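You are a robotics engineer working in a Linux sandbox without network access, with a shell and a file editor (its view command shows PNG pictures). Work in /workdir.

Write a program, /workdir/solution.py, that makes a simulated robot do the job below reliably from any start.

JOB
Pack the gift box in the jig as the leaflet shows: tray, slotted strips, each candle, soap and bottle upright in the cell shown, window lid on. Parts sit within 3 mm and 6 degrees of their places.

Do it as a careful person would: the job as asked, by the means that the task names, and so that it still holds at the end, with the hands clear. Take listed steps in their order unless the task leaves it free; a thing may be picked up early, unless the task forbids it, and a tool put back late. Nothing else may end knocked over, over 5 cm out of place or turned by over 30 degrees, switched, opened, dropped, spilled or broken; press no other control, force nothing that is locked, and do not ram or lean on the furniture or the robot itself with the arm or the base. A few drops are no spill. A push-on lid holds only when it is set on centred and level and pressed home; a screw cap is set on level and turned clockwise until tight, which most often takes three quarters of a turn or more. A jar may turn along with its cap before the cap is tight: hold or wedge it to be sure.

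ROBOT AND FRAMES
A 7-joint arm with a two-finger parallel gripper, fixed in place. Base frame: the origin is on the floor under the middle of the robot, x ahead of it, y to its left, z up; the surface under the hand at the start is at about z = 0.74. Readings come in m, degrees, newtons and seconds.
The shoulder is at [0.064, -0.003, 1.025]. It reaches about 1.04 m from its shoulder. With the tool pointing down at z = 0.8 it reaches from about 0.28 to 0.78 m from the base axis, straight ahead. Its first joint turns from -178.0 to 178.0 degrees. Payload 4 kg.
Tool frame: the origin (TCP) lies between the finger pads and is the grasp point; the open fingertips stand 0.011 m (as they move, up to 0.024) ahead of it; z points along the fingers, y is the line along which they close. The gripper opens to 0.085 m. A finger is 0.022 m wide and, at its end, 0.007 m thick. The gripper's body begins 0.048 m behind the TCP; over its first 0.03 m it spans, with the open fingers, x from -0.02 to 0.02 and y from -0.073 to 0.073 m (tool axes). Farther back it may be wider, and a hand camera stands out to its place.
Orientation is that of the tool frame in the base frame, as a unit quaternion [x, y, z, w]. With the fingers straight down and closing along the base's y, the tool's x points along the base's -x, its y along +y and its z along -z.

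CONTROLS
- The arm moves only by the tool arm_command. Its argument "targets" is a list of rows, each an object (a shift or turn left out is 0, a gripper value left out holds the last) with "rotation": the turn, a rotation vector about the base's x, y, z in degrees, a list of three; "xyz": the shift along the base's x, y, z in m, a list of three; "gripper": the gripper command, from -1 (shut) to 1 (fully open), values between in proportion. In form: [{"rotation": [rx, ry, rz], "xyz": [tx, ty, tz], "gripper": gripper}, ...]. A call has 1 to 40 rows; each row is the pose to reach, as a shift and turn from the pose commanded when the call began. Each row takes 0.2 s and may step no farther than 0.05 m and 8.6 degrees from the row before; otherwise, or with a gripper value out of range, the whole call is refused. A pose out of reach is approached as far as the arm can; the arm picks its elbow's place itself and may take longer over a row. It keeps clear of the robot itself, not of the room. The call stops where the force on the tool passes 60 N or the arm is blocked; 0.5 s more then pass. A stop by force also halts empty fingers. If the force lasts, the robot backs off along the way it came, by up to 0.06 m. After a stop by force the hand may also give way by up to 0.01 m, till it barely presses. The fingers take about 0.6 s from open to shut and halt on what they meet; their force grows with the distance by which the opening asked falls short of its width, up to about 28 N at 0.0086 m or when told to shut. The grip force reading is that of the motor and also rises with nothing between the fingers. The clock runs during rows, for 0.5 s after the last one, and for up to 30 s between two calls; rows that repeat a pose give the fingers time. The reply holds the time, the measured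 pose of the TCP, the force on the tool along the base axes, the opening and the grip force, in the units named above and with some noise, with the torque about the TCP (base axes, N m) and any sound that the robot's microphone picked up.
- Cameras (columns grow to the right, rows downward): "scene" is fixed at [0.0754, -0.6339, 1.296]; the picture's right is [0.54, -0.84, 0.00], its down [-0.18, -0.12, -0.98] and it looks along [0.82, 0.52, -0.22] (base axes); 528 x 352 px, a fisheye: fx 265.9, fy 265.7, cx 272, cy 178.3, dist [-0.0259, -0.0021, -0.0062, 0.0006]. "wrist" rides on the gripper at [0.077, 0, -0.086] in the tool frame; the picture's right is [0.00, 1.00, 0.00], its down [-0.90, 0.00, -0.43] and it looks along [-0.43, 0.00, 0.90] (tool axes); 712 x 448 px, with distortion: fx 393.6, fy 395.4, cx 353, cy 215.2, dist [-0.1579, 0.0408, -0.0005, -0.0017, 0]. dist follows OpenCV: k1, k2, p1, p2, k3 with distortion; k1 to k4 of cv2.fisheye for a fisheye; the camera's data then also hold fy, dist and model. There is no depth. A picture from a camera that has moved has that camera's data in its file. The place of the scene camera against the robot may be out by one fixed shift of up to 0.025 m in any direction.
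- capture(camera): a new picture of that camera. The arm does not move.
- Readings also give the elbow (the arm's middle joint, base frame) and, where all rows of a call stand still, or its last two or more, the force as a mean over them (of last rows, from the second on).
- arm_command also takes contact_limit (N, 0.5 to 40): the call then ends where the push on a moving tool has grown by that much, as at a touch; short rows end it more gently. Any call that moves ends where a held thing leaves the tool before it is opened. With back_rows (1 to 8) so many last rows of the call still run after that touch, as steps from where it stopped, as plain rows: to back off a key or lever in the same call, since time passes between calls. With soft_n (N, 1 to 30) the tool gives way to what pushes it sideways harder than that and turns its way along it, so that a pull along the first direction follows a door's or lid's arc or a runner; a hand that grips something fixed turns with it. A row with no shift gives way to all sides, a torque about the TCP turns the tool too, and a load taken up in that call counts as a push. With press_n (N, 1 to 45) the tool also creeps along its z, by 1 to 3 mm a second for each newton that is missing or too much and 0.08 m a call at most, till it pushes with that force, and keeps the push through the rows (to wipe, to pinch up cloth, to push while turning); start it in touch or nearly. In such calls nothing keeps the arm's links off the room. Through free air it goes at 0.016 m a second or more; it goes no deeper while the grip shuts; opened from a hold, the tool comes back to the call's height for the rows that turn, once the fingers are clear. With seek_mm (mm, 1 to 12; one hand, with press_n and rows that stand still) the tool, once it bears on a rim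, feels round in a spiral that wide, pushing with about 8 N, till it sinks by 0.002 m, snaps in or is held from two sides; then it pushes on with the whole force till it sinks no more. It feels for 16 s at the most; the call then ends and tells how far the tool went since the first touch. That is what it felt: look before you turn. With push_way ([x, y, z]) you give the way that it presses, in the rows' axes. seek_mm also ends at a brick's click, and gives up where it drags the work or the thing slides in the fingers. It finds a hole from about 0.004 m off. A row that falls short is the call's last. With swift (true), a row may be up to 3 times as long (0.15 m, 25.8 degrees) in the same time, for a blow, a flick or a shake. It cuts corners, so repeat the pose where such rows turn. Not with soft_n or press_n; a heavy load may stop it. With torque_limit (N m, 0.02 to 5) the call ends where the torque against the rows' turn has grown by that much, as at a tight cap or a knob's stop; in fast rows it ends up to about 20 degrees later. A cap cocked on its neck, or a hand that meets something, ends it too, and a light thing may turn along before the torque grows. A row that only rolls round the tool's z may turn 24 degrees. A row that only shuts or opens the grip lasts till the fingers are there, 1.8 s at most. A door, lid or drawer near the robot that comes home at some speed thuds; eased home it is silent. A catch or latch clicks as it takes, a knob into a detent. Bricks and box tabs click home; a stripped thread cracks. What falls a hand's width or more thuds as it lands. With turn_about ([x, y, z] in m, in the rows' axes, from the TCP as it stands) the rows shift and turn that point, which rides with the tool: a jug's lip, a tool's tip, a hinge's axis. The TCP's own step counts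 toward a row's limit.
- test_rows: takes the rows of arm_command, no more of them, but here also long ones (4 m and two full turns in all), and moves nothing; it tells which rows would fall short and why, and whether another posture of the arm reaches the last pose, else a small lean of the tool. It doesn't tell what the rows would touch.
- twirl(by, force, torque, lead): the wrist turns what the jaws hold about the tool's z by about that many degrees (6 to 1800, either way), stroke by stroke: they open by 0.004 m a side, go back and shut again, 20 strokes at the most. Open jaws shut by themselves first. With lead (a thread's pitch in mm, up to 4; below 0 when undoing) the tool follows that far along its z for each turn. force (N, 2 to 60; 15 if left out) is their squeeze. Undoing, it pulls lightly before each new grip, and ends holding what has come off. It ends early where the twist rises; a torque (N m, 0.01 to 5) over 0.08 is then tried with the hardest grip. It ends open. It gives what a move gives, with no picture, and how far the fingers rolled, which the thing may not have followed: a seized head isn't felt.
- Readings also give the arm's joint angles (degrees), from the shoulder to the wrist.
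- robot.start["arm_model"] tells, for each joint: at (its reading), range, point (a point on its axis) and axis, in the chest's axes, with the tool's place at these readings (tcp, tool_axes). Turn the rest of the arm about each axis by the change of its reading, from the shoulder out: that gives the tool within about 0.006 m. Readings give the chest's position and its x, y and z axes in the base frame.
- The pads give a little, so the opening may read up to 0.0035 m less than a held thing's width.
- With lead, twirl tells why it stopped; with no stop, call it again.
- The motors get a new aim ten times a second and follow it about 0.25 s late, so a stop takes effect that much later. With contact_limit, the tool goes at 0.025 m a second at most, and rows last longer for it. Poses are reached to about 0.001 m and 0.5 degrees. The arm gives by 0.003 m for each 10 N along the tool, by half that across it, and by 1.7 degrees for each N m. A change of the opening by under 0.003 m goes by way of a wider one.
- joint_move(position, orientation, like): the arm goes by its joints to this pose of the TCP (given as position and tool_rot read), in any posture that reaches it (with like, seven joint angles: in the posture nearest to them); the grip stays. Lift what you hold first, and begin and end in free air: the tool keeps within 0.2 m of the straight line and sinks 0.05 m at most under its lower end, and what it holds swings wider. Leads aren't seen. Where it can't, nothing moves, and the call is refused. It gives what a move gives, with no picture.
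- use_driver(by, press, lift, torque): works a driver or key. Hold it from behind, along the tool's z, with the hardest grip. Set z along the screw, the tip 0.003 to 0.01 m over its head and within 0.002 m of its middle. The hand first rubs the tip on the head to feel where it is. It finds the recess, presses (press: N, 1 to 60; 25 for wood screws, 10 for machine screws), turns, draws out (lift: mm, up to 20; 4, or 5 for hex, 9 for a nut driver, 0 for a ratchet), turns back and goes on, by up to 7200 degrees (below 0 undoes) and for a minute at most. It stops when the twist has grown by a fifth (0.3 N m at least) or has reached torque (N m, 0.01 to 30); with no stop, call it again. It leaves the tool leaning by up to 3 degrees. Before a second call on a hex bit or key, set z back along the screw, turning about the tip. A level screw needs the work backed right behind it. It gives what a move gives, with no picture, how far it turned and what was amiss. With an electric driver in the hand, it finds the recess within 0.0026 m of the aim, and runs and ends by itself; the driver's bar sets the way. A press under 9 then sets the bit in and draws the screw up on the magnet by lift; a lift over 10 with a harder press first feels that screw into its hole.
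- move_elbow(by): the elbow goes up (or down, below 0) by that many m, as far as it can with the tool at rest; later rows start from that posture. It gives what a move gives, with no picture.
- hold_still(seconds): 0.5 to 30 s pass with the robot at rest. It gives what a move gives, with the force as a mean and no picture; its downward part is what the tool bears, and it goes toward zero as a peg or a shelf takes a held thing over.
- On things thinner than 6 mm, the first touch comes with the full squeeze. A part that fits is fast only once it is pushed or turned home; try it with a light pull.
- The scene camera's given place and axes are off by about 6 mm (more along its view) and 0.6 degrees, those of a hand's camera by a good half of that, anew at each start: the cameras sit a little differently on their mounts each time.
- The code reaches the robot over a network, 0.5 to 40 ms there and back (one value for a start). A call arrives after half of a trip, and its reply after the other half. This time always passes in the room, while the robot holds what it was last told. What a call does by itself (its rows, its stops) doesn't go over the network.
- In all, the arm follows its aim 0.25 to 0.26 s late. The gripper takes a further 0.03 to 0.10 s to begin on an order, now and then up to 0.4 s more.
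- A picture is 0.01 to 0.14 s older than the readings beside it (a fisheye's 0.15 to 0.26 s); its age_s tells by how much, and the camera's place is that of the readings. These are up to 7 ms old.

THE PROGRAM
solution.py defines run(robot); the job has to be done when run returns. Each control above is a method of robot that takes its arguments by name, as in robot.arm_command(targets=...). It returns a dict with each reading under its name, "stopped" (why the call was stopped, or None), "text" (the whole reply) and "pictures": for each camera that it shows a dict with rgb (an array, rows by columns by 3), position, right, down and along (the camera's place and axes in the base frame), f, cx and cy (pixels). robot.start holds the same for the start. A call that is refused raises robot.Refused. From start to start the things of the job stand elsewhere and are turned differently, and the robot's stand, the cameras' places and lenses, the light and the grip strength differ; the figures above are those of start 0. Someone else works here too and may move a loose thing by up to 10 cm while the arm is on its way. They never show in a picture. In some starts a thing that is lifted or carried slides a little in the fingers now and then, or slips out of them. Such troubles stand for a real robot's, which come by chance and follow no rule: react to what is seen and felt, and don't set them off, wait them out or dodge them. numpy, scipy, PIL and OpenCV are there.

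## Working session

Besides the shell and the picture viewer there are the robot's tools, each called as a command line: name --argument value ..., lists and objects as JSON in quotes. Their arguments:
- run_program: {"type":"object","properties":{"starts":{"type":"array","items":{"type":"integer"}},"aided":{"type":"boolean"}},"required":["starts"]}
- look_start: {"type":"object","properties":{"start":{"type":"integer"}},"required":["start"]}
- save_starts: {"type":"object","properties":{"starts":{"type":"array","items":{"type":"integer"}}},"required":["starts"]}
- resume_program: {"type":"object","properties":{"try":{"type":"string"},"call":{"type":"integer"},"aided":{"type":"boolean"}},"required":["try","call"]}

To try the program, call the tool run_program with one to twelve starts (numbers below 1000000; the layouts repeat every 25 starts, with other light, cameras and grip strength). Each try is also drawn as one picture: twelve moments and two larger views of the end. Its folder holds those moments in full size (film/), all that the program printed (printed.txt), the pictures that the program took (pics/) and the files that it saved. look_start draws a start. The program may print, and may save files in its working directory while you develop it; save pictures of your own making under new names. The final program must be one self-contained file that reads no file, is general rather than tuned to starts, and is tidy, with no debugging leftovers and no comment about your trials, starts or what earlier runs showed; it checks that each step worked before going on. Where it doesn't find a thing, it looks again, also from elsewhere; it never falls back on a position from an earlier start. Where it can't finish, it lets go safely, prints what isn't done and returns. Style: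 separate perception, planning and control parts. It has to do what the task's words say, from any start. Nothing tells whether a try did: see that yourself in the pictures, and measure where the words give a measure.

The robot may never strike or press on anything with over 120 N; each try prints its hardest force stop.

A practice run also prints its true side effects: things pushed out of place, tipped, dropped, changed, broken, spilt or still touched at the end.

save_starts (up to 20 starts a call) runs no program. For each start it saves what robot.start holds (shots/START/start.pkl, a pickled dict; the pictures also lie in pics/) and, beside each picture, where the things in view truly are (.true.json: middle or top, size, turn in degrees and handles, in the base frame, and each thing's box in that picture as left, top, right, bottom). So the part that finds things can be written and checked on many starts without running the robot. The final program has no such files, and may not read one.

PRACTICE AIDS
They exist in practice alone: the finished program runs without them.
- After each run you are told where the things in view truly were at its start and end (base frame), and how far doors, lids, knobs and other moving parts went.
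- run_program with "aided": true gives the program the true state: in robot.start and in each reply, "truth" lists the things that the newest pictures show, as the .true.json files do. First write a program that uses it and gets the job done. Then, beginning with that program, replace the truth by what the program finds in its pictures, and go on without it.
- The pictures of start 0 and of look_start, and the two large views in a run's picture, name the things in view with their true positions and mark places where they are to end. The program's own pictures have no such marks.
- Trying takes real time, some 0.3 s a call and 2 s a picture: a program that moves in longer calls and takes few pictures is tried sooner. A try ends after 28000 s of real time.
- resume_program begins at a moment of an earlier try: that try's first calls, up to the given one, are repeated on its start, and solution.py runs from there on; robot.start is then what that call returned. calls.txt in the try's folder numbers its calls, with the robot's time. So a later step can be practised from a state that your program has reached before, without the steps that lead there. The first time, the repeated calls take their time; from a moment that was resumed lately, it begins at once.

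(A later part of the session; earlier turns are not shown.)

View /workdir/v/a.png

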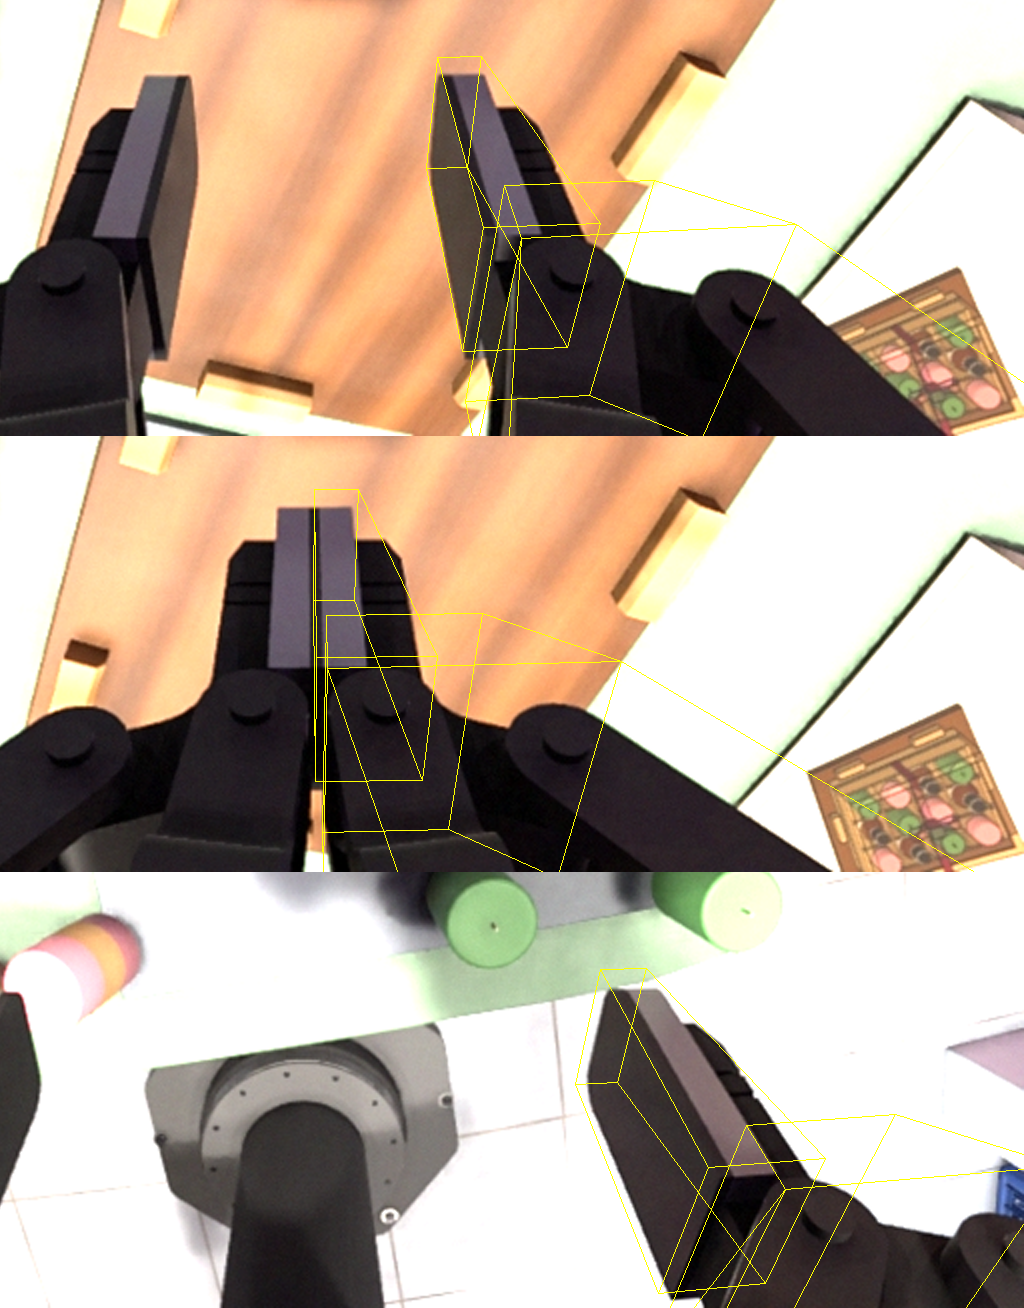

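View /workdir/v/b.png

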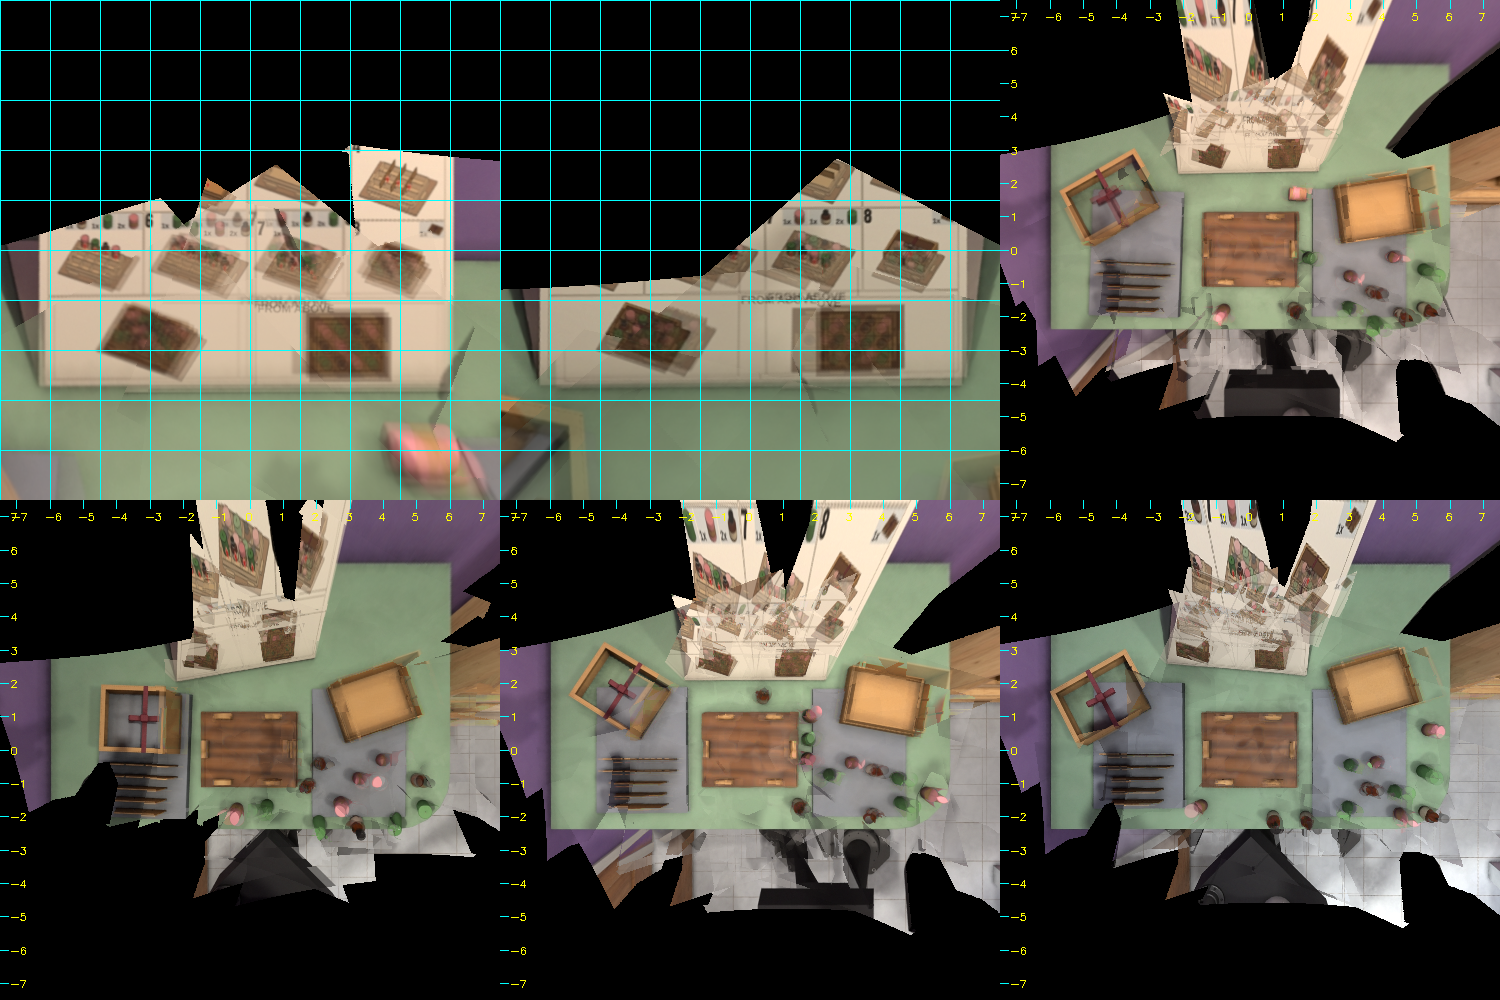

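```bash
cd /workdir && cat src/00_head.py src/10_picture.py
```

```text
"""Pack a gift box: tray into the jig, slotted strips, twelve goods as the leaflet shows, lid on.

The file has four parts:
  perception  finds the things in the wrist camera's pictures and reads the leaflet,
  planning    chooses grasps and viewpoints that the arm reaches without touching anything,
  control     moves the arm and the gripper,
  the job     strings these together, checks every step and repeats what did not work.
Lengths are in metres, angles in degrees, and a pose is a 4 x 4 matrix in the base frame.
"""
from collections import namedtuple
from dataclasses import dataclass
from itertools import product

import cv2
import numpy as np
from scipy.optimize import linear_sum_assignment
from scipy.spatial.transform import Rotation

MM = 0.001
X, Y, Z = np.eye(3)

# Every part has its origin in the middle of its underside and its x along its length;
# the jig has it on top of its board. Pairs are half a length and half a width.
TABLE_HEIGHT = 0.74
MAT_THICKNESS = 6 * MM
PAD_THICKNESS = 14 * MM
JIG_HALF, JIG_THICKNESS = np.array([140.0, 110.0]) * MM, 12.5 * MM
BLOCK_OUTER, BLOCK_HEIGHT = np.array([130.4, 100.8]) * MM, 13.3 * MM
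BLOCK_HALF_LENGTH, BLOCK_SPREAD = 25 * MM, 70 * MM
TRAY_HALF, TRAY_STEP = np.array([113.5, 84.0]) * MM, 20 * MM
RIM_OUTER, RIM_INNER = np.array([110.0, 80.5]) * MM, np.array([104.5, 78.0]) * MM
TRAY_HEIGHT, TRAY_FLOOR = 40 * MM, 2.5 * MM
STRIP_LENGTH = {"long": 214 * MM, "short": 155 * MM}
STRIP_THICKNESS, STRIP_HEIGHT = 3 * MM, 36 * MM
STRIP_PITCH, STRIP_FOOT = 33 * MM, 4 * MM
CELL = 53 * MM
GOOD_RADIUS = 19 * MM
GOOD_HEIGHT = {"candle": 52 * MM, "soap": 54 * MM, "bottle": 60 * MM}
CAP_RADIUS, CAP_FOOT, BOTTLE_SHOULDER = 11 * MM, 43 * MM, 32 * MM
BOTTLE_LABEL, SOAP_BAND = (6.5 * MM, 29 * MM), (17 * MM, 37 * MM)
LID_HALF, LID_HEIGHT, LID_FRAME = np.array([114.5, 85.0]) * MM, 51 * MM, 12.2 * MM
RIBBON_HALF, KNOT_HALF, KNOT_HEIGHT = 6 * MM, 10 * MM, 15 * MM
LEAFLET_LEAN, LEAFLET_SIZE = 30.0, np.array([0.31, 0.28])
PLAN_HALF, PLAN_CENTRE = np.array([41.0, 32.2]) * MM, np.array([100.0, 45.0]) * MM


class Trouble(Exception):
    """A step did not work."""


# ======================================================================================
# Geometry
# ======================================================================================

def turn(vector):
    """Rotation matrix of a rotation vector in degrees."""
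    return cv2.Rodrigues(np.radians(np.asarray(vector, float)))[0]


def turn_vector(matrix):
    return Rotation.from_matrix(matrix).as_rotvec(degrees=True)


def frame(position=(0, 0, 0), axes=np.eye(3)):
    pose = np.eye(4)
    pose[:3, :3], pose[:3, 3] = axes, position
    return pose


def flat(position, yaw=0.0):
    return frame(position, turn(Z * yaw))


def place(pose, points):
    """Points given in a pose's own frame, in the outer frame."""
    return np.asarray(points, float) @ pose[:3, :3].T + pose[:3, 3]


def local(pose, points):
    """Points given in the outer frame, in a pose's own frame."""
    return (np.asarray(points, float) - pose[:3, 3]) @ pose[:3, :3]


def inverse(pose):
    return frame(local(pose, (0, 0, 0)), pose[:3, :3].T)


def shifted(pose, shift):
    return frame(pose[:3, 3] + shift, pose[:3, :3])


def swung(pose, point, vector):
    """A pose turned by a rotation vector about a point of the outer frame."""
    return frame(point, turn(vector)) @ shifted(pose, -np.asarray(point))


def norm(vectors):
    return np.linalg.norm(vectors, axis=-1)


def unit(vectors):
    return vectors / np.maximum(norm(vectors), 1e-12)[..., None]


def wrap(angle, period=360):
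    return (angle + period / 2) % period - period / 2


def bearing(vector):
    return np.degrees(np.arctan2(vector[1], vector[0]))


def angle_between(a, b):
    return np.degrees(np.arccos(np.clip(unit(a) @ unit(b), -1, 1)))


def tilt(pose):
    return angle_between(pose[:3, 2], Z)


def pointing(position, axis, side=X):
    """A pose with its z along `axis` and its x as near to `side` as may be."""
    z = unit(np.asarray(axis, float))
    y = unit(np.cross(z, side if abs(z @ side) < 0.99 else Z))
    return frame(position, np.column_stack([np.cross(y, z), y, z]))


def apart(a, b):
    """Distance and angle between two poses."""
    return norm(a[:3, 3] - b[:3, 3]), norm(turn_vector(a[:3, :3].T @ b[:3, :3]))


def blend(a, b, share):
    swing = turn_vector(b[:3, :3] @ a[:3, :3].T)
    return frame(a[:3, 3] + share * (b[:3, 3] - a[:3, 3]), turn(share * swing) @ a[:3, :3])


def fingertip(opening):
    """How far the fingertips stand ahead of the TCP; they move on an arc."""
    return np.sqrt(0.0575 ** 2 - (opening / 2 - 0.0057) ** 2) - 0.033


# ======================================================================================
# Perception: pictures
# ======================================================================================

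# A colour is a stretch in the plane (log red/green, log blue/green), which shade hardly
# changes, with a tolerance. The bench top serves as the white balance.
BENCH_CHROMA = np.array([-0.11, -0.22])
COLOURS = {
    "bench": [((-0.11, -0.22), (-0.12, -0.23), 0.06)],
    "grey": [((0.02, 0.02), (0.05, -0.03), 0.06)],
    "paper": [((0.09, -0.12), (0.10, -0.14), 0.05)],
    "jig": [((0.28, -0.20), (0.52, -0.45), 0.07)],
    "kraft": [((0.27, -0.38), (0.58, -0.90), 0.12)],
    "brown": [((0.28, -0.26), (0.55, -0.85), 0.15), ((0.28, -0.20), (0.52, -0.45), 0.09)],
    "ribbon": [((0.66, 0.05), (0.90, 0.14), 0.11)],
    "candle": [((-0.24, -0.40), (-0.50, -0.75), 0.12)],
    "soap": [((0.38, 0.00), (0.52, 0.06), 0.13)],
    "amber": [((0.74, 0.35), (0.86, -1.40), 0.17)],
}


class Camera:
    """What is learnt about the wrist camera: how it sits on its mount, and its colour cast."""

    def __init__(self):
        self.mount = np.zeros(6)
        self.cast = None

    def balance(self, chroma):
        centre = BENCH_CHROMA
        for radius in (0.09, 0.06, 0.04):
            near = chroma[norm(chroma - centre) < radius]
            if len(near) < 200:
                return np.zeros(2)
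            centre = np.median(near, axis=0)
        self.cast = centre - BENCH_CHROMA
        return self.cast


class Picture:
    """A picture of the wrist camera, with the hand's pose and opening at that moment."""

    def __init__(self, data, camera, tool, opening):
        self.camera, self.tool = camera, tool
        self.rgb = np.asarray(data["rgb"], np.float32)
        u, _, v = np.linalg.svd(np.column_stack([data["right"], data["down"], data["along"]]))
        self.nominal = frame(data["position"], u @ v)
        self.focal = np.array([data["f"], data.get("fy", data["f"])])
        self.centre = np.array([data["cx"], data["cy"]])
        self.distortion = np.array(data.get("dist", np.zeros(5)), float)
        self.logs = np.log(cv2.GaussianBlur(self.rgb, (0, 0), 0.8) + 2)
        chroma = self.logs[..., [0, 2]] - self.logs[..., [1]]
        cast = camera.balance(chroma[::4, ::4]) if camera.cast is None else camera.cast
        self.chroma = (chroma - cast).astype(np.float32)
        self.free = self._free_of_fingers(opening)
        self._colours = {}

    def pose(self, mount=None):
        mount = self.camera.mount if mount is None else mount
        return self.nominal @ frame(mount[:3], turn(mount[3:]))

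    @property
    def eye(self):
        return self.pose()[:3, 3]

    def project(self, points, mount=None):
        seen = local(self.pose(mount), points)
        ideal = seen[..., :2] / np.maximum(seen[..., 2:], 1e-3)
        x, y = ideal[..., 0], ideal[..., 1]
        r2 = np.minimum(x * x + y * y, 3)
        k1, k2, p1, p2, k3 = self.distortion
        skew = np.stack([2 * p1 * x * y + p2 * (r2 + 2 * x * x), p1 * (r2 + 2 * y * y) + 2 * p2 * x * y], -1)
        bent = ideal * (1 + r2 * (k1 + r2 * (k2 + r2 * k3)))[..., None] + skew * (r2 < 3)[..., None]
        return bent * self.focal + self.centre

    def rays(self, pixels):
        bent = (np.asarray(pixels, float).reshape(-1, 1, 2) - self.centre) / self.focal
        ideal = cv2.undistortPoints(bent, np.eye(3), self.distortion).reshape(-1, 2)
        return unit(np.column_stack([ideal, np.ones(len(ideal))]) @ self.pose()[:3, :3].T)

    def colour(self, name):
        """For each pixel, from 0 to 1, how well it matches a named colour."""
        if name not in self._colours:
            self._colours[name] = colour_match(self.chroma, name)
        return self._colours[name]

    def read(self, image, pixels):
        """Values of an image of this picture's size between its pixels."""
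        grid = np.clip(pixels, -9, 9999).astype(np.float32).reshape(-1, pixels.shape[-2], 2)
        values = cv2.remap(image, grid, None, cv2.INTER_LINEAR, borderValue=0)
        return values.reshape(pixels.shape[:-1] + image.shape[2:])

    def shows(self, pixels):
        return self.read(self.free, pixels) > 0.99

    def sample(self, name, points):
        """Colour match where points appear; NaN where they are out of sight."""
        pixels = self.project(points)
        return np.where(self.shows(pixels), self.read(self.colour(name), pixels), np.nan)

    def _free_of_fingers(self, opening):
        free = np.zeros(self.rgb.shape[:2], np.uint8)
        free[3:-3, 3:-3] = 1
        for side, piece in product((-1, 1), finger_pieces(opening, margin=1.5 * MM)):
            pixels = self.project(place(self.tool, piece * (1, side, 1)))
            cv2.fillConvexPoly(free, cv2.convexHull(np.clip(pixels, -3000, 3000).astype(np.int32)), 0)
        return free.astype(np.float32)


def colour_match(chroma, name):
    match = 0
    for start, end, tolerance in COLOURS[name]:
        run = np.subtract(end, start).astype(np.float32)
        a, b = chroma[..., 0] - np.float32(start[0]), chroma[..., 1] - np.float32(start[1])
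        share = np.clip((a * run[0] + b * run[1]) / (run @ run), 0, 1)
        miss = ((a - share * run[0]) ** 2 + (b - share * run[1]) ** 2) / np.float32(tolerance ** 2)
        match = np.maximum(match, 1 / (1 + miss ** 3))
    return match


def finger_pieces(opening, margin=0.0):
    """Corners of the convex pieces of the finger on the tool's +y side."""
    face, tip = opening / 2, fingertip(opening)

    def section(back, half_width, inner, outer):
        return [(x, y, tip - back) for x in (-half_width - margin, half_width + margin) for y in (inner, outer + margin)]

    end = section(-margin, 0.011, face - margin / 3, face + 0.007)
    root = section(0.037, 0.011, face - margin / 3, face + 0.014)
    joint = section(0.039, 0.019, face + 0.001, face + 0.018)
    knuckle = section(0.047, 0.019, face + 0.001, face + 0.031)
    palm = section(tip + 0.064, 0.019, 0.010, 0.066 + face / 6)
    return [np.array(a + b) for a, b in ((end, root), (joint, knuckle), (knuckle, palm))]


# ======================================================================================
# Perception: fitting the edges of a known shape to pictures
# ======================================================================================

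# Points on edges, in a part's frame, with the edges' direction and the way out of the face
# that they bound. `look` is that face's colour, "bright" (brighter than what lies beyond)
# or "any".
Edges = namedtuple("Edges", "points along outward look")
Fit = namedtuple("Fit", "pose support count spread")
MOUNT_SLACK = [3 * MM, 3 * MM, 5 * MM, 0.3, 0.3, 0.3]


def line(start, end, outward, look, spacing=6 * MM):
    start, end = np.asarray(start, float), np.asarray(end, float)
    count = max(2, int(norm(end - start) / spacing))
    points = start + np.outer((np.arange(count) + 0.5) / count, end - start)
    return Edges(points, np.tile(unit(end - start), (count, 1)), np.tile(outward, (count, 1)).astype(float), look)


def rectangle(half, height, look, inward=False, spacing=6 * MM):
    edges = []
    for out, run in ((X, Y), (-X, Y), (Y, X), (-Y, X)):
        middle, reach = out * (*half, 0) + Z * height, run * (*half, 0) * 0.96
        edges.append(line(middle - reach, middle + reach, -out if inward else out, look, spacing))
    return edges


def some(edges, keep):
    return Edges(edges.points[keep], edges.along[keep], edges.outward[keep], edges.look)


def box(half, bottom, top):
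    return np.array([(-half[0], -half[1], bottom), (half[0], half[1], top)])


def crosses(corners, eye, points, beyond=False):
    """Whether the sight lines to points pass through a box before them, or also beyond them."""
    run = points - eye
    run = np.where(np.abs(run) < 1e-9, 1e-9, run)
    ends = (corners[:, None] - eye) / run
    enter, leave = ends.min(axis=0).max(axis=1), ends.max(axis=0).min(axis=1)
    return (enter < leave) & (leave > 0) & (beyond | (enter < 1))


def silhouette(boxes, eye, look, spacing=6 * MM):
    """The outline of a body made of boxes, as seen from `eye`."""
    edges = []
    for index, corners in enumerate(boxes):
        for axis, i, j in product(range(3), (0, 1), (0, 1)):
            a, b = (axis + 1) % 3, (axis + 2) % 3
            out_a, out_b = np.eye(3)[a] * (2 * i - 1), np.eye(3)[b] * (2 * j - 1)
            ends = corners.copy()
            ends[:, a], ends[:, b] = corners[i, a], corners[j, b]
            if ((eye - ends[0]) @ out_a > 0) == ((eye - ends[0]) @ out_b > 0):
                continue
            edge = line(ends[0], ends[1], out_a + out_b, look, spacing)
            for other in boxes[:index] + boxes[index + 1:]:
                edge = some(edge, ~crosses(other, eye, edge.points, beyond=True))
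            edges.append(edge)
    return edges


def project_edges(picture, pose, edges):
    """For each look, the edge points in the part's and the base frame, their pixels and outward normals."""
    for look in sorted({edge.look for edge in edges if len(edge.points)}):
        own, along, outward = (np.concatenate([edge[k] for edge in edges if edge.look == look]) for k in range(3))
        points = place(pose, np.array([own, own + along * 1e-4, own + outward * 1e-4]))
        pixels, ahead, beside = picture.project(points)
        normal = unit(ahead - pixels)[:, ::-1] * (1, -1)
        normal *= np.sign(np.sum((beside - pixels) * normal, axis=1))[:, None]
        yield look, own, points[0], pixels, normal


def scan_edges(poses, shifts, outline, pictures, width=2 * MM):
    """Try each pose at each shift; returns each at its best shift, the best first."""
    ranked = []
    for pose in poses:
        score = np.zeros(len(shifts))
        for picture in pictures:
            for look, _, points, _, normal in project_edges(picture, pose, outline(local(pose, picture.eye))):
                centre = points.mean(axis=0)
                pixels = picture.project(points) + (picture.project(centre + shifts) - picture.project(centre))[:, None]
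                step = normal * max(2.0, width * picture.focal[0] / norm(centre - picture.eye))
                image = picture.colour(look) if look in COLOURS else picture.logs
                fall = picture.read(image, pixels - step) - picture.read(image, pixels + step)
                if look not in COLOURS:
                    fall = np.clip((fall.mean(axis=-1) if look == "bright" else norm(fall) / np.sqrt(3)) / 0.35, -1, 1)
                score += np.sum((fall - 0.3) * picture.shows(pixels), axis=1)
        ranked.append((score.max(), shifted(pose, shifts[score.argmax()])))
    return [pose for _, pose in sorted(ranked, key=lambda item: -item[0])]


def lattice(half, step, heights=(0.0,)):
    ticks = np.arange(-round(half / step), round(half / step) + 1) * step
    return np.array(list(product(ticks, ticks, heights)))


def match_edges(picture, pose, edges, reach):
    """Search across projected edges for those in the picture.

    Returns the part's points in sight, the pixels found, their normals and which were found.
    """
    results = []
    for look, own, points, pixels, normal in project_edges(picture, pose, edges):
        shown = picture.shows(pixels[:, None] + normal[:, None] * [[-2], [2]]).all(axis=1)
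        if not shown.any():
            continue
        own, points, pixels, normal = (a[shown] for a in (own, points, pixels, normal))
        tangent = normal[:, ::-1] * (1, -1)
        span = np.maximum(reach * picture.focal[0] / norm(points - picture.eye), 1.5)
        steps = np.arange(-np.ceil(span.max()) - 3, np.ceil(span.max()) + 3.1, 0.5)
        across = pixels[:, None] + normal[:, None] * steps[:, None]

        def profile(image):
            return sum(picture.read(image, across + k * tangent[:, None]) for k in (-1.5, -0.5, 0.5, 1.5)) / 4

        colours = profile(picture.rgb)
        fall = colours[:, 3:-5] + colours[:, 2:-6] - colours[:, 5:-3] - colours[:, 6:-2]
        slope = np.maximum(fall.mean(axis=2), 0) if look == "bright" else norm(fall) / np.sqrt(3)
        offsets = steps[4:-4]
        score = np.sqrt(slope) * (slope > 3) * picture.shows(across[:, 4:-4])
        if look in COLOURS:
            match = profile(picture.colour(look))
            score = score * np.maximum(match[:, :-8] - match[:, 8:] - 0.2, 0)
        score = score * np.maximum(1 - 0.5 * (offsets / span[:, None]) ** 2, 0) * (np.abs(offsets) <= span[:, None])
        before, at, after = slope[:, :-2], slope[:, 1:-1], slope[:, 2:]
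        score = score[:, 1:-1] * ((at >= before) & (at > after))
        best = np.arange(len(own)), score.argmax(axis=1)
        fraction = 0.5 * (before - after)[best] / np.minimum((before - 2 * at + after)[best], -1e-6)
        offset = offsets[1:-1][best[1]] + 0.5 * np.clip(fraction, -1, 1)
        results.append((own, pixels + normal * offset[:, None], normal, score[best] > 0))
    return [np.concatenate(column) for column in zip(*results)]


def nudged(pose, change):
    return pose @ frame(change[:3], turn(change[3:6]))


def fit_edges(guess, outline, pictures, reach, slack, calibrate=False):
    """Move a part from a guessed pose until its edges lie on those in the pictures.

    `outline(eye)` gives the edges that an eye in the part's frame sees, `reach` is how far off
    they may be, and `slack` how far the part may shift along and turn about its own axes.
    With `calibrate`, the camera's seat on its mount is fitted along with the part.
    """
    camera = pictures[0].camera
    slack = np.concatenate([slack, MOUNT_SLACK if calibrate else []])
    state = np.concatenate([np.zeros(6), camera.mount if calibrate else []]) / slack
    reaches = [reach * 0.6 ** k for k in range(12) if reach * 0.6 ** k > 1.2 * MM] + [1.2 * MM, 1.0 * MM]
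    support, count, covariance = 0.0, 0, np.eye(len(state))
    for reach in reaches:
        pose = nudged(guess, state * slack)
        matches = [(p, match_edges(p, pose, outline(local(pose, p.eye)), reach)) for p in pictures]
        matches = [(p, found) for p, found in matches if found]
        if not matches:
            return Fit(pose, 0.0, 0, slack[:6])

        def misses(values):
            values = values * slack
            moved, mount = nudged(guess, values), values[6:] if calibrate else None
            return np.concatenate([np.sum((p.project(place(moved, own), mount) - pixels) * normal, axis=1)[found]
                                   for p, (own, pixels, normal, found) in matches])

        scale = max(0.4, 0.25 * reach * pictures[0].focal[0] / norm(pose[:3, 3] - pictures[0].eye))
        miss = misses(state)
        jacobian = np.column_stack([(misses(state + 1e-3 * step) - miss) / 1e-3 for step in np.eye(len(state))])
        change = np.zeros(len(state))
        for _ in range(6):
            weight = 1 / (1 + ((miss + jacobian @ change) / scale) ** 2) / (2.5 * scale) ** 2
            covariance = np.linalg.inv(jacobian.T @ (jacobian * weight[:, None]) + np.eye(len(state)))
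            change = -covariance @ (jacobian.T @ (weight * miss) + state)
        state = state + change
        if calibrate:
            camera.mount = (state * slack)[6:]
        count = int(np.sum(np.abs(misses(state)) < 1.0))
        support = count / sum(len(found[0]) for _, found in matches)
    return Fit(nudged(guess, state * slack), support, count, (np.sqrt(np.diag(covariance)) * slack)[:6])


def slack(x, y, z, roll, pitch, yaw):
    """How far a part may be off, given in millimetres and degrees."""
    return np.array([x * MM, y * MM, z * MM, roll, pitch, yaw])


# ======================================================================================
# Perception: searching the bench for a shape
# ======================================================================================

def ground_grid(centre, half, height, step):
    x, y = np.meshgrid(np.arange(-half, half, step), np.arange(-half, half, step))
    return np.stack([x + centre[0], y + centre[1], np.full_like(x, height)], axis=-1)


def evidence(pictures, colour, points, strict=True):
    """From -1 to 1, whether points show a colour (in all pictures if `strict`); 0 if unseen."""
    stack = np.array([picture.sample(colour, points) for picture in pictures])
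    seen = np.isfinite(stack)
    value = np.where(seen, stack, 1).min(axis=0) if strict else np.nansum(stack, axis=0) / np.maximum(seen.sum(axis=0), 1)
    return np.where(seen.any(axis=0), 2 * value - 1, 0).astype(np.float32)


def search(layers, grid, radius, yaws, keep=1):
    """The best level poses of a pattern, each with its score of at most 1.

    A layer is a map of evidence on `grid` with a function that tells where, in the part's
    frame, the evidence should be there (1) and where it should not (-1).
    """
    step = grid[0, 1, 0] - grid[0, 0, 0]
    ticks = np.arange(-int(radius / step), int(radius / step) + 1) * step
    window = np.stack(np.meshgrid(ticks, ticks, [0.0]), axis=-1)[:, :, 0]
    scores = []
    for yaw in yaws:
        own, total, parts = local(flat((0, 0, 0), yaw), window), 0, 0
        for values, pattern in layers:
            wanted = pattern(own[..., 0], own[..., 1])
            signs = [sign for sign in (1, -1) if np.any(wanted == sign)]
            kernel = sum(sign * (wanted == sign) / np.sum(wanted == sign) for sign in signs)
            total = total + cv2.filter2D(values, -1, kernel.astype(np.float32), borderType=cv2.BORDER_CONSTANT)
            parts += len(signs)
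        scores.append(total / parts)
    best, which = np.max(scores, axis=0), np.argmax(scores, axis=0)
    found = []
    for _ in range(keep):
        at = np.unravel_index(best.argmax(), best.shape)
        found.append((float(best[at]), flat(grid[at], yaws[which[at]])))
        best[norm(grid - grid[at]) < radius] = -1
    return found


def outside(x, y, half):
    """How far points lie outside a rectangle (inside: below 0)."""
    return np.maximum(np.abs(x) - half[0], np.abs(y) - half[1])


def slab(half, depth, rim):
    """Pattern of a rectangle: filled to `depth` from its edge, with a clear `rim` around it."""
    def pattern(x, y):
        distance = outside(x, y, half)
        return ((distance < 0) & (distance > -depth)).astype(int) - ((distance > 0) & (distance < rim))
    return pattern
```

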